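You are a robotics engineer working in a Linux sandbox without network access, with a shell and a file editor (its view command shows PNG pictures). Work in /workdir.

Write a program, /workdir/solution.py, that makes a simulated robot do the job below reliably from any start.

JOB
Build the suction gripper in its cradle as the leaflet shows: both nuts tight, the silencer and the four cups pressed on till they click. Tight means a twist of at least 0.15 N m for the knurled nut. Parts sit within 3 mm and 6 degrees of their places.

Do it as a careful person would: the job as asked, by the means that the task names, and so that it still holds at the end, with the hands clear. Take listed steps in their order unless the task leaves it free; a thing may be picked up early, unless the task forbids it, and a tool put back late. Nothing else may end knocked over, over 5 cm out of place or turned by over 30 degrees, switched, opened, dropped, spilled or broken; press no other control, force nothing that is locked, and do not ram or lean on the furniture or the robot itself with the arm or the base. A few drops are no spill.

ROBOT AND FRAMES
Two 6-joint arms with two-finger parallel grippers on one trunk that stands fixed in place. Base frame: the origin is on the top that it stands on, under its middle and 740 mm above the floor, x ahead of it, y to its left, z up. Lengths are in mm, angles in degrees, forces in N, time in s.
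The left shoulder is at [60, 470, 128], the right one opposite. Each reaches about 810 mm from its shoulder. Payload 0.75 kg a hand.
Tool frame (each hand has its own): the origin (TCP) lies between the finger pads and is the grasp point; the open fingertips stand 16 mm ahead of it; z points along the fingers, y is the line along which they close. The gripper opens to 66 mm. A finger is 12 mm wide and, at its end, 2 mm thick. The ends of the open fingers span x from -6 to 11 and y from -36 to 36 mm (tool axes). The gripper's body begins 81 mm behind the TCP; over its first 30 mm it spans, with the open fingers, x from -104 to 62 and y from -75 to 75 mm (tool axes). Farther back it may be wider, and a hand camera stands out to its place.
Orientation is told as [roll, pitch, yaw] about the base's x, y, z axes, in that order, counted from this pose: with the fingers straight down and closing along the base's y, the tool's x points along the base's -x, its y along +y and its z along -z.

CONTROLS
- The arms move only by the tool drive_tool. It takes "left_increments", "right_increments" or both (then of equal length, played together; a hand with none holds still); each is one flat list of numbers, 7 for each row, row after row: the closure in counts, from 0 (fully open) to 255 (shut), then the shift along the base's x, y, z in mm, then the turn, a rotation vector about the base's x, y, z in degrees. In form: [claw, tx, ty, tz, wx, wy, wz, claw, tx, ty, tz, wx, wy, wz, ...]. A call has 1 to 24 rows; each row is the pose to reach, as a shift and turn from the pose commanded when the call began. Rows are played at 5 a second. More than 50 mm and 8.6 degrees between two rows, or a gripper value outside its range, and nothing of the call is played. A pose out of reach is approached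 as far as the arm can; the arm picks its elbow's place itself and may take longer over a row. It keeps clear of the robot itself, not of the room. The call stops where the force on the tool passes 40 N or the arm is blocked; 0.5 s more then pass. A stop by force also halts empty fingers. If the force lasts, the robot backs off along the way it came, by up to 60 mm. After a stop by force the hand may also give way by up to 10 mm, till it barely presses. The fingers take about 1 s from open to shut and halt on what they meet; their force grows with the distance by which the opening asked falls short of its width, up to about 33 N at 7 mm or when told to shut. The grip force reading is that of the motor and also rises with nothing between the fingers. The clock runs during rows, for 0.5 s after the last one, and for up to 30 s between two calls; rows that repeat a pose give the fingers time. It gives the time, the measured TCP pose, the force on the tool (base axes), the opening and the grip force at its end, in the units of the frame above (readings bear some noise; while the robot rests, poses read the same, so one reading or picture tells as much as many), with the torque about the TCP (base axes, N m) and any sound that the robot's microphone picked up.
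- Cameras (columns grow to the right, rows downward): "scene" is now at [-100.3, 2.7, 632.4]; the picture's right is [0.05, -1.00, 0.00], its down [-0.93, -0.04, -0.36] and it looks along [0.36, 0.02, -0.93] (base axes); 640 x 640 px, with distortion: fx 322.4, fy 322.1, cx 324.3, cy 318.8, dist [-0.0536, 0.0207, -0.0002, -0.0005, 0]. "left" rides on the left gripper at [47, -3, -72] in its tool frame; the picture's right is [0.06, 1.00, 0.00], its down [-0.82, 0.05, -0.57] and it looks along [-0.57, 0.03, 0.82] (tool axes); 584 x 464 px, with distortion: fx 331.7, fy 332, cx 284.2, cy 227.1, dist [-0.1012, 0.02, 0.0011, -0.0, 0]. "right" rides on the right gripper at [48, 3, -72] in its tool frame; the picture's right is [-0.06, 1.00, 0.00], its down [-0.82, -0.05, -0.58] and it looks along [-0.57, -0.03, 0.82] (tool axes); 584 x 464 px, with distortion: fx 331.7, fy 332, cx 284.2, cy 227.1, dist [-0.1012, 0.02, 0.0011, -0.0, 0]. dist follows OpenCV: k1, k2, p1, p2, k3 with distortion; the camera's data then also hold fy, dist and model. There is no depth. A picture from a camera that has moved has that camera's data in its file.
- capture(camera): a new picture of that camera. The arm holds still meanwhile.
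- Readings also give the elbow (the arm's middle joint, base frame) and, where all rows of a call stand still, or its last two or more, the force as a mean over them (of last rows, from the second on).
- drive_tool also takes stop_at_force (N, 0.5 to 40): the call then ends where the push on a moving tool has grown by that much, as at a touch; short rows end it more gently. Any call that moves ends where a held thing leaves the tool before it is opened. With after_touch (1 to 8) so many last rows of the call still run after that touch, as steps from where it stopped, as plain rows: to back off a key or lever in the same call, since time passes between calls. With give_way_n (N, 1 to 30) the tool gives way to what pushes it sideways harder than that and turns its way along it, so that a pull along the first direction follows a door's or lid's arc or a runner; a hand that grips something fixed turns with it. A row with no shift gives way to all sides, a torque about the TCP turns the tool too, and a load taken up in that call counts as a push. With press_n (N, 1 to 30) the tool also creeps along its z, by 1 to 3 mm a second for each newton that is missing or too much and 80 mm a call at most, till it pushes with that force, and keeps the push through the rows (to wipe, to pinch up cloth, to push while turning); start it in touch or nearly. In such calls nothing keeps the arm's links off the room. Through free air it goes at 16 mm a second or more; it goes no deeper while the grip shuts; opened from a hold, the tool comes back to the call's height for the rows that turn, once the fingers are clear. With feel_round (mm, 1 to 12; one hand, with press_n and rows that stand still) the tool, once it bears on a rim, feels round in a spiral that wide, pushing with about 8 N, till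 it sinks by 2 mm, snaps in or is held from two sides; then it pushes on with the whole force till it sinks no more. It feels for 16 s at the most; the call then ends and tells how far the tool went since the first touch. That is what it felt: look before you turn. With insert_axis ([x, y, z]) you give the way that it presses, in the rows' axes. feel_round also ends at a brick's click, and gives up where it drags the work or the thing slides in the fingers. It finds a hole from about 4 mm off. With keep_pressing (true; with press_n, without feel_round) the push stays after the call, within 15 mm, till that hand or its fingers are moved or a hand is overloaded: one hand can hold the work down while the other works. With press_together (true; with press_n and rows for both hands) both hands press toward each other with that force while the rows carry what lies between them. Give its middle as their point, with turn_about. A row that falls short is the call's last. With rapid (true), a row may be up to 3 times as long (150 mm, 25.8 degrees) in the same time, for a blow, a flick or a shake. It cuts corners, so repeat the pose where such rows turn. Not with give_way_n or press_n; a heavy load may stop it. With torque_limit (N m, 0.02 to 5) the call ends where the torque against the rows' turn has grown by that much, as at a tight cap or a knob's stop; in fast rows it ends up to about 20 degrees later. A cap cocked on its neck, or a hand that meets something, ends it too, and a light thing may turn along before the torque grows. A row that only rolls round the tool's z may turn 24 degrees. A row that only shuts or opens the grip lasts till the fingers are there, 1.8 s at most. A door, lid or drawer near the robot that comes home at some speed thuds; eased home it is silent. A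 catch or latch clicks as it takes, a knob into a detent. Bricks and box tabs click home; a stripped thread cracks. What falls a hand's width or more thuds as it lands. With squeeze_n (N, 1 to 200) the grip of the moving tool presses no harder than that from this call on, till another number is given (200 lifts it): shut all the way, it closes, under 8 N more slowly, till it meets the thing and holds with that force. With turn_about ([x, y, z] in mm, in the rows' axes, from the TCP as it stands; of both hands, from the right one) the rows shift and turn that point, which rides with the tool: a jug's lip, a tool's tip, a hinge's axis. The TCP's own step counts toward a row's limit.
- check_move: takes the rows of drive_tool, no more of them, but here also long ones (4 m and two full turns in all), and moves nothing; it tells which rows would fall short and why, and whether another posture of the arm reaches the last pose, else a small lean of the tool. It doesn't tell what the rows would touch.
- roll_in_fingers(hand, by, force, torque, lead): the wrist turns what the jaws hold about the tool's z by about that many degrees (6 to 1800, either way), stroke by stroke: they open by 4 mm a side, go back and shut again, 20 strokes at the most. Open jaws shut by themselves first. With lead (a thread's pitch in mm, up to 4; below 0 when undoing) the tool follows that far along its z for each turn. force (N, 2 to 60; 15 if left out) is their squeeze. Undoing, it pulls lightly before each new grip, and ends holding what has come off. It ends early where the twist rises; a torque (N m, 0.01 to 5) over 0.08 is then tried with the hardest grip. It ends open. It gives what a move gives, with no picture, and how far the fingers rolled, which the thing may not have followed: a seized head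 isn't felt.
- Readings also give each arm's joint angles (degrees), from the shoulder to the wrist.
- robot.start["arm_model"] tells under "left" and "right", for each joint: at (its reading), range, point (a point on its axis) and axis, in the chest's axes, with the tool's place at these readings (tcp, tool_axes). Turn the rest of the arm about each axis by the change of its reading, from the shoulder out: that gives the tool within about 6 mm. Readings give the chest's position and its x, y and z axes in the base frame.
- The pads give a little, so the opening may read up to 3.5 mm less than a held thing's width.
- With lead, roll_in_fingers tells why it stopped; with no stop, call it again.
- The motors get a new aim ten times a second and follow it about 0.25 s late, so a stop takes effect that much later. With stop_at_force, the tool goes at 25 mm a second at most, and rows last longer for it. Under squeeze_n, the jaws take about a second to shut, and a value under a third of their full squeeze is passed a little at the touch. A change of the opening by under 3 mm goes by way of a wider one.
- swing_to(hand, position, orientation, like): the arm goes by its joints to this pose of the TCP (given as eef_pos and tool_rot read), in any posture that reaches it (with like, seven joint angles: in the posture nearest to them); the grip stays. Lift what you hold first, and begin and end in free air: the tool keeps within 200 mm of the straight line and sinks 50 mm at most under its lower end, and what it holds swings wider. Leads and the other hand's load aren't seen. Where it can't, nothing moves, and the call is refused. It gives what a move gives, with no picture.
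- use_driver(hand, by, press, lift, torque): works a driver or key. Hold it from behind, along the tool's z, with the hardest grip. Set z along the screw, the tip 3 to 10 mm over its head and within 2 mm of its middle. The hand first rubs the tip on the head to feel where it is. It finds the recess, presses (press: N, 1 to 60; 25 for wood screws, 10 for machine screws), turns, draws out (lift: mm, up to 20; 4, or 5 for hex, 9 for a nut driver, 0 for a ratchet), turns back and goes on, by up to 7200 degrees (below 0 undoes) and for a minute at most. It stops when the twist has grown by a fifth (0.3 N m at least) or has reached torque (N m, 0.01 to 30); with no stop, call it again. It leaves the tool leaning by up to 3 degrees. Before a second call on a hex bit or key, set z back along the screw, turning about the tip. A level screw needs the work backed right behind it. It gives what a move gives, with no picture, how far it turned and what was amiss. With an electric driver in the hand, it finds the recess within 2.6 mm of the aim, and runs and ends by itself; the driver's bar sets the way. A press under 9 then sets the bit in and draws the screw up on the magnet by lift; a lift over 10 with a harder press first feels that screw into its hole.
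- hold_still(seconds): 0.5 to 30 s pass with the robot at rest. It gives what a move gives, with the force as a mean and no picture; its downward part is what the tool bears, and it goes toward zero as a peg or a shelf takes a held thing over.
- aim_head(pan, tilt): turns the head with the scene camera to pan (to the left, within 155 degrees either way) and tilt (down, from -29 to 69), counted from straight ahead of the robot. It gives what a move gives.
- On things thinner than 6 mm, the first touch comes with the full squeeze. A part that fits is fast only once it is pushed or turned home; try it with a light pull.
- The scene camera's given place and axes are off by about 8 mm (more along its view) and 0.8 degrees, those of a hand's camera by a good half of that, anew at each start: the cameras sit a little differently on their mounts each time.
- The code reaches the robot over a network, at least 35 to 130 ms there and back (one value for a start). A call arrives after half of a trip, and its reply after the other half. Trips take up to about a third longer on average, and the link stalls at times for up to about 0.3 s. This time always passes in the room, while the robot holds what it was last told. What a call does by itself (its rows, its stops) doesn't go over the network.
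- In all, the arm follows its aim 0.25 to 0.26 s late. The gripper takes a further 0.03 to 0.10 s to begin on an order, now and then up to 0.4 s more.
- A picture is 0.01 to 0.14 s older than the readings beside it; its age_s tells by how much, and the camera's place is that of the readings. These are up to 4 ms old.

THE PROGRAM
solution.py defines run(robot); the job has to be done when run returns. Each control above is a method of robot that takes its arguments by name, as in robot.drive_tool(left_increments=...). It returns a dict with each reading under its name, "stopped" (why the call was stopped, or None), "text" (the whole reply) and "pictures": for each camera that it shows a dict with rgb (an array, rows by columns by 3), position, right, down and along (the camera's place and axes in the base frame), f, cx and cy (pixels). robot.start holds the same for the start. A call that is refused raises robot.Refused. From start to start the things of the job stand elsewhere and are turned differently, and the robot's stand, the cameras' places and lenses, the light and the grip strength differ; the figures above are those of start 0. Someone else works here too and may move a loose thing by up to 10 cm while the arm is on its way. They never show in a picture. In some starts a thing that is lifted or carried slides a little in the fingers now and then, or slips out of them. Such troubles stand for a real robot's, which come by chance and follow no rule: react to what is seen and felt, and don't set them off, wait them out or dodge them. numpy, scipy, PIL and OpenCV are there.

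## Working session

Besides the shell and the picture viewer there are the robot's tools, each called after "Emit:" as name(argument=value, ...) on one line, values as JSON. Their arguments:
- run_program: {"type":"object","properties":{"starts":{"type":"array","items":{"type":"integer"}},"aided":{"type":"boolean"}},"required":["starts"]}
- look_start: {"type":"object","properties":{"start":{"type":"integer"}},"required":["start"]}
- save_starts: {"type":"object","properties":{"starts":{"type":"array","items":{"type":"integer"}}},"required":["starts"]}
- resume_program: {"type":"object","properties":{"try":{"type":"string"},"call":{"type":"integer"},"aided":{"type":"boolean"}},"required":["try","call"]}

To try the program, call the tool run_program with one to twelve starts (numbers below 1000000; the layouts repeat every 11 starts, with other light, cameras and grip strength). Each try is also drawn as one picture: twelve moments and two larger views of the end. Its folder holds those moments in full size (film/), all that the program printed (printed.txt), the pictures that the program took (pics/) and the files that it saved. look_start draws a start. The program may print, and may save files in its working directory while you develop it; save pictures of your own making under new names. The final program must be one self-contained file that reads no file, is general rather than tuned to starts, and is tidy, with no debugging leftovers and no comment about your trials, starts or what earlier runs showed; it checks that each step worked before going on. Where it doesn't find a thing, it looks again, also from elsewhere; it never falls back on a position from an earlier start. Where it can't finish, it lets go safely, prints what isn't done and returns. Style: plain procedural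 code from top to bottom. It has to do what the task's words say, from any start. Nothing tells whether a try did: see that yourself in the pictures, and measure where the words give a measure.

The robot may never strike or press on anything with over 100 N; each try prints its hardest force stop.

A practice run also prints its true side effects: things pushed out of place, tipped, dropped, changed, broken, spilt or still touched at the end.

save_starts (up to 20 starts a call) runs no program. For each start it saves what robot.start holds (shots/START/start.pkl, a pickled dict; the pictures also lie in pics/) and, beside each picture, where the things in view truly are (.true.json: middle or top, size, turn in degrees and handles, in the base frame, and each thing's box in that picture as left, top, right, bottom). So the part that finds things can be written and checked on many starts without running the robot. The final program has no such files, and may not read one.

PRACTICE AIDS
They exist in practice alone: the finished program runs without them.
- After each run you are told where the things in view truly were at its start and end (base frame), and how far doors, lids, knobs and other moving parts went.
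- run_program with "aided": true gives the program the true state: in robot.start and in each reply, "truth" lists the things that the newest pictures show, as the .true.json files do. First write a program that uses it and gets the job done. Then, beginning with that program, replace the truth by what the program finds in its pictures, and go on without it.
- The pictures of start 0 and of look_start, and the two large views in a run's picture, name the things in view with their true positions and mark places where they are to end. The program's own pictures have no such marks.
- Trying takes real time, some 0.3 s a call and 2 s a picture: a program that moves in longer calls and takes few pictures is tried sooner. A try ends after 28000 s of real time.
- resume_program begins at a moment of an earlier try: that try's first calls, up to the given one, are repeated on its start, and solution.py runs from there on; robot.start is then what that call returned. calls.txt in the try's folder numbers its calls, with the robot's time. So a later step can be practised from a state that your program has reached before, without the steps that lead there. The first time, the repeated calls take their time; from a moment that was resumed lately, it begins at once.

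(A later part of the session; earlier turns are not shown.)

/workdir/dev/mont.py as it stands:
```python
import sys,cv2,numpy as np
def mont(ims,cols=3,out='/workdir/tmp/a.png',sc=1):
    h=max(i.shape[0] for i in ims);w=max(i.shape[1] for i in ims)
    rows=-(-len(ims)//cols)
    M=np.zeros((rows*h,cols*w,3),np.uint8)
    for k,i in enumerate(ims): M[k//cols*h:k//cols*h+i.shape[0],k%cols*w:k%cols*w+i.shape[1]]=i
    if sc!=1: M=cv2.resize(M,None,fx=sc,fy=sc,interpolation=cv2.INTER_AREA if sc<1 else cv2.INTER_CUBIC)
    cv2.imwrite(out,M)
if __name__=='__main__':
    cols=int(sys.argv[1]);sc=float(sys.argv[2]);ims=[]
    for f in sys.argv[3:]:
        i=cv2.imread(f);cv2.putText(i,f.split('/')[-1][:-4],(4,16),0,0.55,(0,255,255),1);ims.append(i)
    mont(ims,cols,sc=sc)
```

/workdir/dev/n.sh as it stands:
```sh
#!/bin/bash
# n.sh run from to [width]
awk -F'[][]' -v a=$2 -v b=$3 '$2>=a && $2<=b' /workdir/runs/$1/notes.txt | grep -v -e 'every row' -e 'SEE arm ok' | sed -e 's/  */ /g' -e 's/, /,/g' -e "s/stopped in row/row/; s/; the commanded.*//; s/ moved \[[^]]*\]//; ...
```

View /workdir/tmp/a.png

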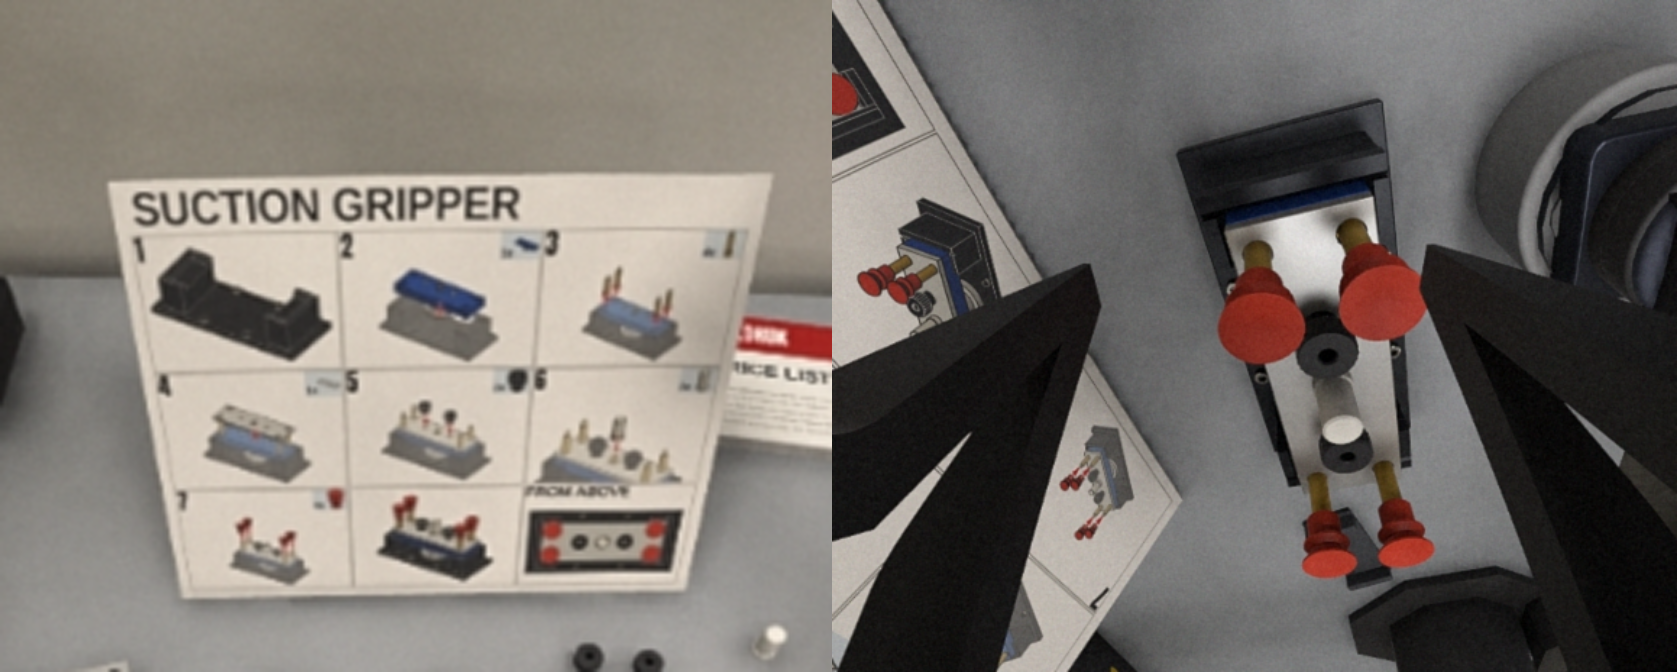

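```bash
cd /workdir && dev/n.sh 026_start52 693 701 170; dev/n.sh 026_start47 219 222 170; dev/n.sh 026_start47 272 294 170 | cut -c1-150; cd runs/026_start47/ov;  python3 ../../../dev/mont.py 4 1 $(ls 02[7-9]*_nut.jpg | head -4)
```

```text
[693] inspect/hover/travel/glide/drive r [118.5,81.1,132.9] [-4.0,1.7,81.8] F [1.3,15.2,2.4] T -0.05 w 66.0 0.0 
[694] SEE plate ok 0.87 at [139.43 50.48 52.39] yaw 89.8 tilt 0.3 slot [-0.57 -0.1 0.04 0.09 -0.04 -0.08] ERR [4.42 1.47 0.39] t0 y-90 0.1s
[694] SEE stem ok 0.49 at [122.15 119.37 43.32] yaw 89.9 tilt 0.6 slot [ 0.25 -0.12 -0.16 0.04 -0.41 0. ] ERR [5.06 2.13 0.82] t0 y-152 0.1s
[694] SEE cup ok 0.94 at [122.08 119.23 83.3 ] yaw 89.9 tilt 0.8 slot [ 0.26 -0.07 0.58 0.06 -0.18 0. ] ERR [5.04 2.07 1.3 ] t0 y-50 0.1s
[694] INSPECT cup 0.58
[695] SEE cup ok 0.94 at [122.08 119.22 82.95] yaw 89.9 tilt 0.8 slot [ 0.23 -0.06 0.21 -0.01 -0.11 0. ] ERR [5.03 2.07 0.95] t0 y-50 0.1s
[696] inspect/hover/travel/glide/drive r [117.6,77.6,138.0] [-4.0,1.8,81.8] F [2.2,22.6,3.8] T 0.0 w 66.0 0.1 
[697] inspect/hover/travel/glide/drive r [151.6,75.5,145.3] [-3.8,0.8,78.4] F [-0.7,-5.7,-4.1] T 0.03 w 66.0 0.1 
[698] SEE plate ok 0.97 at [139.43 50.5 52.38] yaw 89.8 tilt 0.3 slot [-0.58 -0.1 0.03 0.09 -0.03 -0.09] ERR [4.42 1.49 0.38] t0 y-90 0.1s
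[698] SEE stem ok 0.48 at [157.18 119.23 43.21] yaw 89.9 tilt 0.8 slot [ 0.17 -0.15 -0.42 -0.04 -0.6 0. ] ERR [5.06 1.92 0.71] t0 y-105 0.1s
[698] SEE cup ok 0.95 at [157.16 119.04 83.39] yaw 89.9 tilt 0.9 slot [ 0.33 -0.18 0.8 -0.01 -0.08 0. ] ERR [5.1 1.86 1.39] t0 y-55 0.1s
[698] INSPECT cup 0.8
[699] SEE cup ok 0.94 at [157.06 118.92 82.72] yaw 89.9 tilt 0.9 slot [ 0.17 -0.05 0.15 -0.05 -0.02 0. ] ERR [4.99 1.75 0.72] t0 y-55 0.1s
[700] clear_hands/park/travel/glide/drive r [318.0,-449.8,226.8] [-3.7,0.0,2.7] F [-4.7,-0.6,-4.3] T -0.01 w 66.0 0.0 
[701] clear_hands/park/travel/glide/drive r [326.7,-476.2,230.9] [-3.7,0.3,-1.0] F [0.2,0.2,-3.2] T 0.02 w 66.0 0.0 
[701] PRINT The gripper is built.
[219] SEE body ok 0.96 at [138.17 51.22 11.83] yaw 89.8 tilt 0.5 slot [-0.16 -0.4 -0.11 -0.45 -0.34 0.12] ERR [3.01 1.06 0.32] t0 y-90 0.1s
[219] SEE stem ok 0.87 at [155.26 -16.83 42.68] yaw 89.8 tilt 1.0 slot [ 0.19 0.02 0.15 -0.11 -0.54 0. ] ERR [2.08 0.81 0.17] t0 y-143 0.1s
[219] INSPECT stem 0.15
[220] SEE stem ok 0.88 at [155.29 -16.98 42.45] yaw 89.8 tilt 1.0 slot [ 0.03 -0.01 -0.06 -0.14 -0.47 0. ] ERR [ 2.09 0.69 -0.05] t0 y-143 0.1s
[221] inspect/hover/travel/glide/drive r [149.4,83.4,115.3] [0.4,1.6,78.0] F [3.0,17.8,3.7] T -0.01 w 66.0 0.0 
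[222] SEE body ok 0.97 at [138.03 50.87 11.93] yaw 89.8 tilt 0.5 slot [-0.2 -0.41 -0. -0.46 -0.37 0.13] ERR [2.86 0.69 0.43] t0 y-90 0.1s
[222] SEE stem ok 0.85 at [155.43 118.51 43.72] yaw 89.8 tilt 1.4 slot [-0.08 0.1 0.25 -0.21 -0.97 0. ] ERR [ 2.2 -0.03 1.21] t0 y-115 0.1s
[222] INSPECT stem 0.25
[272] fetch/glide/drive r [102.3,-99.2,46.6] [1.4,-21.5,79.9] F [0.8,1.4,-0.9] T -0.05 w 38.1 0.1 
[273] SEE nut ok 0.90 at [103.33 -96.01 0.02] yaw -0.0 tilt 0.0 slot [ 3.33 1.99 0.02 -0.01 -0. 0. ] ERR [2.33 1.99 0.02] t0 y-82 0.1s
[274] fetch/grasp/glide/drive r [101.4,-103.9,17.7] [1.3,-20.8,80.4] F [-0.8,-2.5,1.3] T 0.05 w 38.1 0.1 
[275] fetch/grasp/settle/drive r [102.4,-101.6,17.7] [1.4,-21.5,79.6] F [0.1,-0.2,-1.0] T -0.02 w 38.1 0.0 
[276] fetch/grasp/settle/drive r [102.7,-101.6,17.7] [1.2,-21.6,79.8] F [0.6,0.8,0.0] T -0.08 w 38.1 0.1 
[277] fetch/grasp/settle/drive r [102.0,-101.5,17.7] [1.3,-21.6,80.2] F [0.2,0.9,-1.0] T 0.05 w 38.1 0.0 
[278] fetch/grasp/settle/drive r [102.3,-101.6,17.7] [1.4,-21.5,79.5] F [0.7,0.0,-1.3] T -0.06 w 38.1 0.1 
[279] fetch/grasp/settle/drive r [100.9,-101.2,18.2] [1.3,-21.6,80.4] F [-0.1,0.3,-0.6] T 0.08 w 38.1 0.1 
[280] fetch/grasp/settle/drive r [101.9,-101.5,17.6] [1.5,-21.5,79.9] F [-0.4,-0.6,0.2] T 0.04 w 38.1 0.1 
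[281] fetch/grasp/settle/drive r [101.9,-101.4,17.6] [1.5,-21.5,79.9] F [0.1,0.3,-0.6] T 0.08 w 38.1 0.1 
[282] fetch/grasp/settle/drive r [103.7,-101.5,17.8] [1.2,-21.5,79.4] F [0.3,0.6,-0.1] T -0.04 w 38.1 0.1 
[283] fetch/grasp/settle/drive r [102.9,-101.4,17.7] [1.2,-21.5,79.9] F [-0.2,1.3,-1.2] T 0.06 w 38.1 0.1 
[284] fetch/grasp/settle/drive r [100.8,-101.4,17.8] [1.8,-21.5,80.4] F [0.3,2.1,-2.0] T 0.04 w 38.1 0.0 
[285] fetch/grasp/settle/drive r [102.9,-101.8,17.6] [1.4,-21.5,79.6] F [0.9,3.5,-0.3] T -0.05 w 38.1 0.1 
[286] fetch/grasp/settle/drive r [102.1,-101.7,17.7] [1.5,-21.5,80.1] F [-0.6,0.1,-1.4] T 0.08 w 38.1 0.2 
[287] fetch/grasp/settle/drive r [102.1,-101.7,17.8] [1.6,-21.5,79.6] F [-0.4,-0.2,-0.7] T -0.02 w 38.1 0.0 
[288] fetch/grasp/settle/drive r [102.9,-101.9,17.8] [1.3,-21.5,79.9] F [0.5,2.9,0.2] T -0.05 w 38.1 0.1 
[288] SETTLE 14 [-0.55 0.36 -0.28 -0.6 0.23 0.13]
[289] SEE nut ok 0.81 at [103.26 -96.41 0.02] yaw 0.0 tilt 0.0 slot [ 3.26 1.59 0.02 0. -0.01 0. ] ERR [2.26 1.59 0.02] t0 y-82 0.1s
[290] fetch/grasp/set_fingers/drive r [102.6,-101.8,17.8] [1.3,-21.5,80.0] F [-0.7,-0.2,-0.5] T 0.04 w 22.2 33.6 
[291] fetch/grasp/glide/drive r [102.7,-102.7,30.0] [1.3,-21.1,80.0] F [0.2,2.8,-2.3] T 0.03 w 22.2 33.2 
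[292] fetch/grasp/glide/drive r [102.8,-102.1,66.7] [1.4,-21.3,80.0] F [0.6,1.1,-1.3] T -0.04 w 22.2 32.6 
[293] SEE nut ok 0.34 at [103.9 -96.85 48.86] yaw 83.3 tilt 0.5 slot [ 0.08 0.02 -0.12 -0.35 -0.45 0. ] ERR [ 1.82 1.12 -0.14] t0 y-82 1.0s
```

View /workdir/tmp/a.png

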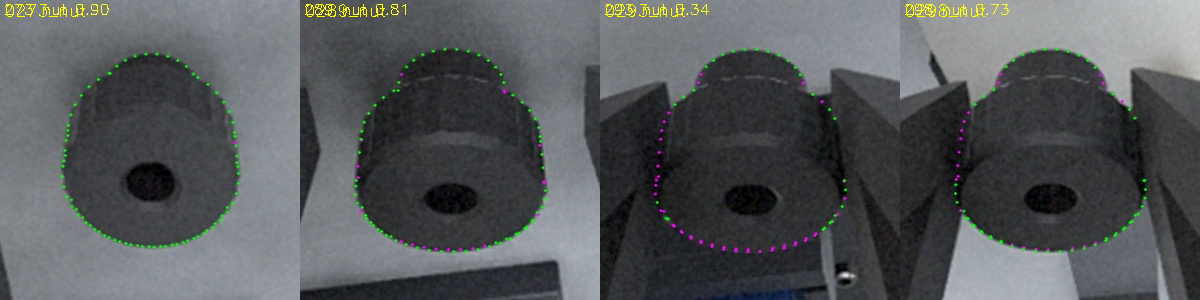

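```bash
cd /workdir && wc -l src/*.py && grep -n "height_over" src/*.py
```

```text
  109 src/10_base.py
  153 src/20_shapes.py
  165 src/30_belief.py
  161 src/40_scene.py
   55 src/45_survey.py
  174 src/50_look.py
  218 src/60_move.py
  559 src/70_task.py
 1594 total
src/70_task.py:151:def height_over(job, thing, place):
src/70_task.py:172:        if height_over(job, thing, place) - part.mouth > height + 3:
src/70_task.py:179:    way = height_over(job, thing, place) - part.mouth + 5
src/70_task.py:197:    if height_over(job, arm.held, place) > release + 1:
src/70_task.py:203:        elif height_over(job, arm.held, place) < release + 1.2:
src/70_task.py:279:            job.mean[place.part.slot[2]] -= np.clip(height_over(job, place.part, place), 0, 0.6)
src/70_task.py:296:        if seen and height_over(job, thing, place) < 2:
```

```bash
cd /workdir && cat src/70_task.py
```

```text
# ---------------------------------------------------------------- picking a part up

# For each part, in heights over its foot: its top, the fingertips, and the width that they meet; then, in heights
# over its seat: where it begins to slide on, and where the hand lets go. The fingers reach well down each part, in
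# case it slides; for the plate that means letting it run down the stems the last bit.
PARTS = {"body": (55, 25.5, 54, 8, 0), "stem": (47, 15, 10, 9, 0), "plate": (6, -10, 54, 31, 13),
         "nut": (20, 3.5, 24, 8, 6), "silencer": (30, 9, 16, 8, 0), "cup": (24, 9, 24, 7.5, 0)}
PARTS = {kind: SimpleNamespace(**dict(zip(("height", "tips", "width", "mouth", "release"), sizes))) for kind, sizes in PARTS.items()}
TIP_MIDDLE = 3.9
UPRIGHT_REACH = 540.0


def reach_to(arm, at):
    return norm(at[:2, 3] - arm.shoulder[:2])


def arm_for(job, at):
    return min(job.arms, key=lambda arm: reach_to(arm, at))


def make_place(kind, carrier, seat):
    return SimpleNamespace(kind=kind, carrier=carrier, seat=seat, part=None, done=False)


def seat_of(job, place):
    return where(job, place.carrier) @ place.seat


def tips_at(x, y, z, yaw, lean):
    """The tool's pose with its fingertips at a point, leaning toward its camera's side."""
    return hand_down(x, y, z, yaw) @ twist([0, 0, 0, 0, -lean, 0]) @ pose((-TIP_MIDDLE, 0, -FINGERTIP))


def tools_for(arm, kind, at, hold):
    """The poses of the tool that has a part at that pose; the hold is the tool's pose in the part's frame."""
    easy = wrap(easy_yaw(arm, at) - yaw_of(at @ hold))
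    spins = easy + steps(135, 15) if kind in PROFILES else [180 * round(easy / 180)]
    return [at @ level(0, 0, 0, spin) @ hold for spin in spins]


def strike_off(job, thing):
    job.misses.append(where(job, thing)[:2, 3])
    lose_track(job, thing.kind)


def choose_grip(job, arm, thing, place):
    """The tool's pose, in the part's frame, in which the arm can both pick it up and reach its seat with it."""
    part, at, seat = PARTS[thing.kind], where(job, thing), seat_of(job, place)
    ground = 0 if thing.carrier is None else seat[2, 3]
    for lean in (22, 32) if max(reach_to(arm, seat), reach_to(arm, at)) > UPRIGHT_REACH else (0, -15, 22):
        hold = tips_at(0, 0, max(part.tips, ground + 1.5 - at[2, 3]), 0, lean)
        if roomiest(job, arm, tools_for(arm, thing.kind, seat, hold), FULL_OPENING, thing) is not None:
            tool = roomiest(job, arm, tools_for(arm, thing.kind, at, hold), part.width + 14, thing)
            if tool is not None:
                return inverse(at) @ tool
    strike_off(job, thing)
    raise Trouble(f"no grip on the {thing.kind} is in reach")


def hover(job, arm, at, height, swing, ahead=30):
    """Bring the open, upright hand to where its camera looks down on a spot from one side."""
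    arm.claw, height = claw_for(FULL_OPENING), max(height, clear_height(job, arm))
    yaws = easy_yaw(arm, at) + arm.sign * (swing + np.array([0, 25, -25, 50, -50, 75, -75]))
    tools = [within_reach(arm, hand_down(*at[:2, 3], height, yaw) @ pose((ahead, 0, 0))) for yaw in yaws]
    travel(job, arm, max(tools, key=lambda tool: min(room_for_hand(job, tool, FULL_OPENING, None), 8)))


def expect(job, arm, thing):
    """Make sure of a thing by a close look, or else strike it off."""
    if not look(job, arm, arm, thing)[1]:
        strike_off(job, thing)
        raise Trouble(f"the {thing.kind} is not where it was seen")


def study(job, arm, thing):
    """Look at a long thing from several sides, which also shows how the arm's readings are off."""
    for height, swing, ahead in ((170, 10, 55), (150, 60, 40), (150, -15, 50)):
        hover(job, arm, where(job, thing), height, swing, ahead)
        expect(job, arm, thing)
    arm.studied = True


def has_hold(arm, kind):
    return abs(arm.opening - PARTS[kind].width + 1) < 3.5


def check_held(job, arm, *others):
    """Look at the part in the fingers, in which it may have slid, and at other things in the same picture."""
    if not has_hold(arm, arm.held.kind):
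        raise Trouble(f"the {arm.held.kind} is not held as it should be")
    look(job, arm, arm.held, *others)


def grasp(job, arm, thing, grip):
    """Lower the open fingers round a part, shut them and lift it."""
    height = PARTS[thing.kind].height
    glide(job, arm, where(job, thing) @ grip, 8)
    settle(job, arm, joints_for(job, arm, where(job, thing) @ grip), [0.7, 0.7, 0.7, 0.6, 0.6, 1])
    look(job, arm, thing)
    before = where(job, thing)
    set_fingers(job, arm, 0)
    if not has_hold(arm, thing.kind):
        lose_track(job, thing.kind)
        raise Trouble(f"the fingers missed the {thing.kind}")
    # The pads centre the part and square it up.
    tool = where(job, arm)
    local = inverse(tool) @ before
    middle = apply(local, (0, 0, height / 2))
    pitch = np.degrees(np.arctan2(-local[0, 2], -local[2, 2]))
    pivot = tool @ twist([middle[0], 0, middle[2], 0, pitch, 0]) @ pose(axes=FINGERS_DOWN)
    believe(job, thing, pivot @ pose((0, 0, -height / 2)), [0.5, 0.4, 0.5, 0.7, 2, thing.kind not in PROFILES], arm, pivot)
    arm.held, thing.sunk, thing.origin = thing, 0, before
    glide(job, arm, raised(tool, 14), 3)
    glide(job, arm, raised(tool, 50))
    check_held(job, arm)


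def fetch(job, arm, thing, place):
    part = PARTS[thing.kind]
    arm.claw = claw_for(FULL_OPENING)
    for move, distance in ((travel, 65), (glide, 0)):
        grip = choose_grip(job, arm, thing, place)
        move(job, arm, raised(where(job, thing) @ grip, part.height - part.tips + 10) @ pose((0, 0, -distance)))
        expect(job, arm, thing)
        arm.claw = claw_for(part.width + 14)
    grasp(job, arm, thing, grip)


# ---------------------------------------------------------------- setting a part on its seat

SNAPPING = ("silencer", "cup")
TIGHT_READING = 0.3


def landmarks(job, place):
    """The things by which a hand camera can tell where a seat is."""
    if place.carrier is None:
        return []
    plates = fitted(job, "plate")
    return plates if plates and place.carrier.kind == "body" else plates + [place.carrier]


def tool_for_seat(job, arm, place, height):
    """The pose of the tool that brings the held part that high over its seat with the least turn."""
    at, now = seat_of(job, place), where(job, arm.held)
    spin = wrap(yaw_of(now) - yaw_of(at))
    spin = spin if place.kind in PROFILES else 180 * round(spin / 180)
    return at @ level(0, 0, height, spin) @ inverse(now) @ where(job, arm)


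def height_over(job, thing, place):
    return (inverse(seat_of(job, place)) @ where(job, thing))[2, 3]


def carry(job, arm, place):
    part, hold = PARTS[place.kind], inverse(where(job, arm.held)) @ where(job, arm)
    tool = roomiest(job, arm, tools_for(arm, place.kind, seat_of(job, place), hold), part.width + 10, arm.held)
    if tool is None:
        raise Trouble(f"the seat of the {place.kind} is out of reach")
    travel(job, arm, within_reach(arm, raised(tool, part.mouth + 24)))
    check_held(job, arm, *landmarks(job, place))


def enter(job, arm, place):
    """Line the held part up just over its seat's mouth and lower it in, by the shoulder alone so that it keeps its line."""
    thing, part = arm.held, PARTS[place.kind]
    for height in (11, 3.5, 3.5, 3.5):
        goal = tool_for_seat(job, arm, place, part.mouth)
        mouth = joints_for(job, arm, goal)
        foot = (inverse(where(job, arm)) @ where(job, thing))[:3, 3]
        up = np.eye(6)[1] / jacobian(arm, mouth, foot)[2, 1]
        if height_over(job, thing, place) - part.mouth > height + 3:
            follow(job, arm, straight_path(arm, arm.joints, mouth + height * up, 4))
        if height < 5:
            settle(job, arm, mouth + height * up, [0.35, 0.35, 1.2, 0.8, 0.8, 3 if thing.kind in PROFILES else 0.3], foot)
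            check_held(job, arm)
            if norm(difference(tool_for_seat(job, arm, place, part.mouth), goal)[:3] * [1, 1, 0.3]) < 0.4:
                break
    way = height_over(job, thing, place) - part.mouth + 5
    follow(job, arm, np.linspace(arm.joints, arm.joints - way * up, 8), free=False)


def has_caught(job, arm):
    """Whether the held nut's thread has caught, so that a light nudge to the side doesn't move the hand."""
    start = arm.joints
    nudge = 4 * np.eye(6)[0] / norm(jacobian(arm, start)[:3, 0])
    follow(job, arm, np.linspace(start, start + nudge, 3), free=False)
    share = (arm.joints - start)[0] / nudge[0]
    play(job, arm, [start] * 2)
    return share < 0.55


def push_home(job, arm, place):
    """Push the held part down, a little harder each time, and tell whether it has gone home."""
    release = PARTS[place.kind].release
    goal = tool_for_seat(job, arm, place, release)
    if height_over(job, arm.held, place) > release + 1:
        glide(job, arm, raised(goal, -2), 2, free=False)
    for beyond in range(6, 30, 4):
        if place.kind in SNAPPING:
            if "snap" in job.heard or "click" in job.heard:
                return True
        elif height_over(job, arm.held, place) < release + 1.2:
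            return place.kind != "nut" or has_caught(job, arm)
        if arm.force[2] > (22 if place.kind in SNAPPING else 10):
            break
        play(job, arm, [joints_for(job, arm, raised(goal, -beyond))] * 3)
    return False


def insert(job, arm, place):
    job.heard = ""
    for _ in range(3):
        enter(job, arm, place)
        if push_home(job, arm, place):
            return
        relax(job, arm)
        check_held(job, arm)
        if push_home(job, arm, place):
            return
        relax(job, arm)
        glide(job, arm, within_reach(arm, tool_for_seat(job, arm, place, PARTS[place.kind].mouth + 24)), 6)
        add_doubt(job, arm.held.slot, [1.5, 0.1, 1.5, 0.2, 7, 0])
        check_held(job, arm, *landmarks(job, place))
    raise Trouble(f"the {place.kind} does not go home")


def back_off(job, arm):
    glide(job, arm, within_reach(arm, raised(where(job, arm), 45)), 10)


def let_go(job, arm):
    opening, arm.held = PARTS[arm.held.kind].width + 10, None
    relax(job, arm)
    set_fingers(job, arm, opening)
    back_off(job, arm)


def believe_seated(job, thing, place, height=0.0):
    doubts = [0.4, 0.4, 0.5, 0.5, 0.5, 0 if thing.kind in PROFILES else 0.3]
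    believe(job, thing, raised(seat_of(job, place), height), doubts, place.carrier)
    place.part, thing.fitted, thing.sunk = thing, True, SUNK.get(thing.kind, 0)


def tighten(job, arm):
    """Turn the gripped nut on in small steps and tell whether the twist came to show that it is tight."""
    for yaw in wrap(yaw_of(forward(arm, arm.aim))) - np.arange(3, 50, 3):
        roll_to(job, arm, yaw)
        if arm.twist >= TIGHT_READING:
            return True
    return False


def screw_down(job, arm, place):
    """Run the nut down stroke by stroke till it is snug, then grip it anew and tighten it."""
    def grip(yaw):
        return hand_down(*apply(seat_of(job, place), (0, 0, FINGERTIP + 8)), yaw)

    easy = easy_yaw(arm, seat_of(job, place))
    arm.claw = claw_for(PARTS["nut"].width + 12)
    travel(job, arm, raised(grip(easy), 40))
    if not look(job, arm, arm, *landmarks(job, place), place.part)[-1]:
        inspect(job, arm, place)
        raise Trouble("the nut doesn't show well on its stud")
    roll_freely(job, arm, -140)
    roll_freely(job, arm, 140)
    glide(job, arm, grip(yaw_of(where(job, arm))), 8)
    snug = False
    for _ in range(20):
        settle(job, arm, joints_for(job, arm, grip(yaw_of(where(job, arm)))), [0.7, 0.7, 1.5, 1, 1, 3])
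        set_fingers(job, arm, 0, squeeze_n=200 if snug else 20)
        if not has_hold(arm, "nut"):
            raise Trouble("the fingers missed the nut on its stud")
        if snug:
            tight, snug = tighten(job, arm), False
            relax(job, arm)
        else:
            tight, snug = False, roll_to(job, arm, -140, torque_limit=0.1)
            job.mean[place.part.slot[2]] -= np.clip(height_over(job, place.part, place), 0, 0.6)
            add_doubt(job, place.part.slot, [0, 0, 0.4, 0, 0, 0])
        set_fingers(job, arm, PARTS["nut"].width + 12, squeeze_n=200)
        if tight:
            back_off(job, arm)
            return
        roll_freely(job, arm, easy + 20 if snug else 140)
    raise Trouble("the nut does not come tight")


def inspect(job, arm, place):
    """Make sure by looking that a part is down on its seat. If it is gone, or merely lies there, it is loose again."""
    thing = place.part
    for swing, doubts in ((0, [0, 0, 2.5, 0, 0, 0]), (50, [1.5, 1.5, 5, 4, 4, 1])):
        hover(job, arm, seat_of(job, place), 125, swing)
        add_doubt(job, thing.slot, doubts)
        seen = look(job, arm, *(mark for mark in landmarks(job, place) if mark is not thing), thing)[-1]
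        if seen and height_over(job, thing, place) < 2:
            believe_seated(job, thing, place)
            look(job, arm, thing)
            return
    place.done = False
    if not seen or thing.kind not in ("nut", *SNAPPING):
        place.part, thing.fitted = None, False
    if not seen:
        lose_track(job, thing.kind)
    raise Trouble(f"the {thing.kind} is not down on its seat")


# ---------------------------------------------------------------- when a part has strayed or fallen

LYING_TILTS = {"stem": [94], "cup": [77], "nut": [63, 90], "silencer": [91]}
WAIST = 18.0
# How far the hand can lean toward its camera's side, and away from it, and stay clear of the bench.
LEANS = np.array([48.0, -38.0])


def scout(job, arm, kind):
    """Look for things of a kind with a hand camera, from high over that arm's half of the bench."""
    hover(job, arm, pose((130, 160 * arm.sign, 0)), 280, 0, 100)
    eye = eye_pose(job, arm)
    picture = dict(take_view(job, arm).picture, right=eye[:3, 0], down=eye[:3, 1], along=eye[:3, 2], position=eye[:3, 3])
    add_sightings(job, kind, find_things(job, picture)[0])


def search(job, kind):
    """The loose things of a kind. If none is known, look from one place after another till one shows."""
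    for viewpoint in (0, 40, -40, *job.arms, 0):
        if any(misses_near(job, where(job, thing)[:, 3]) < 2 for thing in loose(job, kind)):
            break
        for thing in loose(job, kind):
            forget(job, thing)
        park(job)
        if isinstance(viewpoint, int):
            survey(job, viewpoint)
        else:
            scout(job, viewpoint, kind)
    if not loose(job, kind):
        raise Trouble(f"no loose {kind} is to be seen")
    return loose(job, kind)


def rest_poses(thing):
    """The poses, about its pivot, in which a part can rest on the bare bench: upright, upside down or on its side."""
    turns = [(0, 0)]
    if thing.kind in PROFILES:
        turns += [(180, 0)] + list(product(LYING_TILTS[thing.kind], range(0, 360, 20)))
    rests = [level(0, 0, 0, yaw) @ twist([0, 0, 0, 0, tilt, 0]) @ pose((0, 0, -PARTS[thing.kind].height / 2)) for tilt, yaw in turns]
    return [raised(rest, -heights(thing, thing.pivot @ rest).min()) for rest in rests]


def examine(job, arm, thing):
    """Find out, by looks from two sides, whether a part stands as it was laid out or how else it has come to rest."""
    guesses = [(thing.from_pivot, thing.sunk)] + [(rest, 0) for rest in rest_poses(thing)]
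    merits = 0.05 * np.eye(len(guesses))[0]
    add_doubt(job, thing.slot, [6, 6, 0, 0, 0, 7])
    for swing in (-35, 35):
        hover(job, arm, thing.pivot, 100, swing)
        view = take_view(job, arm)
        for index, guess in enumerate(guesses):
            thing.from_pivot, thing.sunk = guess
            merits[index] += best_fit(job, view, thing).merit
    thing.from_pivot, thing.sunk = guesses[merits.argmax()]
    expect(job, arm, thing)


def clear_spots(job, arm):
    """Spots of bare bench where the hand can lean both ways, well away from the camera's post and from all things known."""
    taken = np.vstack([apply(where(job, thing), thing.shape.edges[:, :3]) for thing in job.things if thing is not arm.held])
    spots = [pose((*spot, 0)) for spot in job.clear_spots if norm(taken[:, :2] - spot, axis=1).min() > 35 and norm(spot) > 150]
    return sorted(spots, key=lambda spot: abs(reach_to(arm, spot) - 380))[:60]


def lay_down(job, arm, lean):
    """Put the held round part down with the hand at that lean, where there is room to take it again at full lean."""
    thing, opening = arm.held, PARTS[arm.held.kind].width + 14
    stances = [(*spot[:2, 3], 10, easy_yaw(arm, spot) + swing) for spot in clear_spots(job, arm) for swing in (-75, -45, 45, 75)]
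    stances.sort(key=lambda stance: -min(room_for_hand(job, tips_at(*stance, LEANS[0]), opening, thing), 12))
    tool = roomiest(job, arm, [tips_at(*stance, lean) for stance in stances[:20]], opening, thing)
    if tool is None:
        raise Trouble(f"there is no room to put the {thing.kind} down")
    travel(job, arm, raised(tool, 50))
    check_held(job, arm)
    for height, pace in ((6, 8), (0.5, 2), (0, 2)):
        tool = raised(tool, where(job, arm)[2, 3] - tool[2, 3] + height - heights(thing, where(job, thing)).min())
        glide(job, arm, tool, pace, free=height > 1)
    middle = apply(where(job, thing), (0, 0, PARTS[thing.kind].height / 2))
    believe(job, thing, pose((*middle[:2], 0)), [2, 2, 0.15, 0.1, 0.1, 0])
    job.upset.add(thing.kind)
    let_go(job, arm)


def turn_over(job, arm, thing):
    """Give a fallen part a quarter turn toward upright: take it leaning one way and put it down leaning the other.

    Where the hand can't lean, it only moves the part to a better spot.
    """
    opening = PARTS[thing.kind].width + 9

    def grips(lean):
        at = where(job, thing)
        x, y, z = apply(at, (0, 0, WAIST))
        advance = (max(z, 9) - 2 - 5 * np.sin(np.radians(lean))) / np.cos(np.radians(lean))
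        yaws = easy_yaw(arm, at) + steps(90, 15) if tilt_of(at) > 135 else heading(-at[:, 2]) + np.array([0] if lean else [0, 180])
        return [tips_at(x, y, max(z, 9), yaw, lean) @ pose((0, 0, advance)) for yaw in yaws]

    leans = LEANS * min(tilt_of(where(job, thing)) / np.ptp(LEANS), 1)
    for lean, lean_after, room in ((*leans, 3), (0, 0, -4)):
        tool = roomiest(job, arm, [tool for tool in grips(lean) if room_for_hand(job, tool, opening, thing) > room], opening, thing)
        if tool is not None:
            arm.claw = claw_for(opening)
            travel(job, arm, raised(tool, 35))
            expect(job, arm, thing)
            tool = min(grips(lean), key=lambda better: norm(difference(better, tool)))
            grasp(job, arm, thing, inverse(where(job, thing)) @ tool)
            lay_down(job, arm, lean_after)
            return
    raise Trouble(f"the fingers can't get at the fallen {thing.kind}")


def stand_up(job, arm, thing):
    for _ in range(5):
        examine(job, arm, thing)
        if tilt_of(where(job, thing)) < 20:
            return
        turn_over(job, arm, thing)
    raise Trouble(f"the {thing.kind} does not stay upright")


def put_back(job, arm):
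    """Set the held part down: a round one on the bare bench, a long one where it came from."""
    thing = arm.held
    if thing.kind in PROFILES:
        axis = (inverse(where(job, arm)) @ where(job, thing))[:3, 2]
        lay_down(job, arm, np.clip(np.degrees(np.arctan2(-axis[0], -axis[2])), *LEANS[::-1]))
        return
    place = make_place(thing.kind, None, thing.origin)
    carry(job, arm, place)
    glide(job, arm, tool_for_seat(job, arm, place, 0), 3, free=False)
    believe(job, thing, thing.origin, [2, 2, 0.5, 0.5, 0.5, 2])
    let_go(job, arm)


def clear_hands(job):
    """Take the hands off the work, put down what they hold, and move them out of the way."""
    for arm in job.arms:
        if arm.held and not has_hold(arm, arm.held.kind):
            lose_track(job, arm.held.kind)
            arm.held = None
        if where(job, arm)[2, 3] < 145:
            relax(job, arm)
            if not arm.held:
                set_fingers(job, arm, max(arm.opening + 12, 30), squeeze_n=200)
            back_off(job, arm)
        if arm.held:
            put_back(job, arm)
    park(job)


# ---------------------------------------------------------------- the whole job

# The leaflet's steps: the kind of part, the kind of thing that carries it, and the seats of its foot on that.
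STEPS = [("body", "cradle", [(0, 0, CRADLE_BED - BODY_UNDERSIDE)]),
         ("stem", "body", [(x, y, BODY_TOP - BORE_DEPTH) for x, y in BORES]),
         ("plate", "body", [(0, 0, BODY_TOP)]),
         ("nut", "body", [(x, y, BODY_TOP + PLATE_THICKNESS) for x, y in STUDS]),
         ("silencer", "body", [(0, 0, BODY_TOP + PLATE_THICKNESS + 1)]),
         ("cup", "stem", [(0, 0, 39.4)])]
# For each attempt at a step, the turn of the wrist that it favours.
SWINGS = (0, 0, 45, -45, 90, -90, 0)


def call_up(job, at, place):
    """The arm nearest to a spot, with the other one out of its way and its readings checked against the work."""
    arm = arm_for(job, at)
    park(job, but=arm)
    if not arm.studied:
        study(job, arm, landmarks(job, place)[0])
    return arm


def find_cradle(job):
    park(job)
    for arm in job.arms:
        look(job, arm, arm)
    body = search(job, "body")[0]
    arm = arm_for(job, where(job, body))
    study(job, arm, body)
    cradle = search(job, "cradle")[0]
    study(job, arm, cradle)
    cradle.fitted = True


def fit_part(job, places):
    """Fill one of these places, the farthest first, and give the arm that did it."""
    place, arm = next((place for place in places if place.part), None), None
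    if place is None:
        things = search(job, places[0].kind)
        arm = call_up(job, where(job, things[0]), places[0])
        thing = max((thing for thing in things if arm_for(job, where(job, thing)) is arm or thing is things[0]),
                    key=lambda thing: reach_to(arm, where(job, thing)))
        place = max(places, key=lambda place: reach_to(arm, seat_of(job, place)))
        if thing.kind in job.upset and thing.carrier is None:
            stand_up(job, arm, thing)
        fetch(job, arm, thing, place)
        carry(job, arm, place)
        insert(job, arm, place)
        believe_seated(job, thing, place, PARTS["nut"].release if thing.kind == "nut" else 0)
        let_go(job, arm)
    if arm is None or place.kind == "nut" and reach_to(arm, seat_of(job, place)) > UPRIGHT_REACH:
        arm = call_up(job, seat_of(job, place), place)
    if place.kind == "nut":
        screw_down(job, arm, place)
    inspect(job, arm, place)
    place.done = True
    return arm


def do_step(job, kind, carrier_kind, seats):
    """Fit all parts of a kind, and at last look again at those that a later one may have upset."""
    if not any(place.kind == kind for place in job.places):
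        job.places += [make_place(kind, carrier, pose(seat)) for carrier in fitted(job, carrier_kind) for seat in seats]
    places = [place for place in job.places if place.kind == kind]
    while unfinished := [place for place in places if not place.done]:
        arm = fit_part(job, unfinished)
        for place in places:
            if len(unfinished) == 1 and place is not unfinished[0]:
                inspect(job, arm, place)


def persist(job, action, *arguments):
    """Try an action, clearing the hands after each setback, and tell whether it worked in the end."""
    for attempt, swing in enumerate(SWINGS):
        job.swing = swing
        try:
            if attempt:
                clear_hands(job)
            action(job, *arguments)
            return True
        except (Trouble, job.robot.Refused) as trouble:
            print(f"Setback: {trouble}")
    return False


def report(job):
    missing = {kind: STOCK[kind][0] - sum(place.done for place in job.places if place.kind == kind) for kind, _, _ in STEPS}
    if any(missing.values()):
        print("Not done. Still to be fitted:", ", ".join(f"{count} x {kind}" for kind, count in missing.items() if count))
    else:
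        print("The gripper is built.")


def run(robot):
    job = make_job(robot)
    if persist(job, find_cradle):
        for step in STEPS:
            if not persist(job, do_step, *step):
                break
    if not persist(job, clear_hands):
        print("Not done: the hands are not clear.")
    report(job)
```

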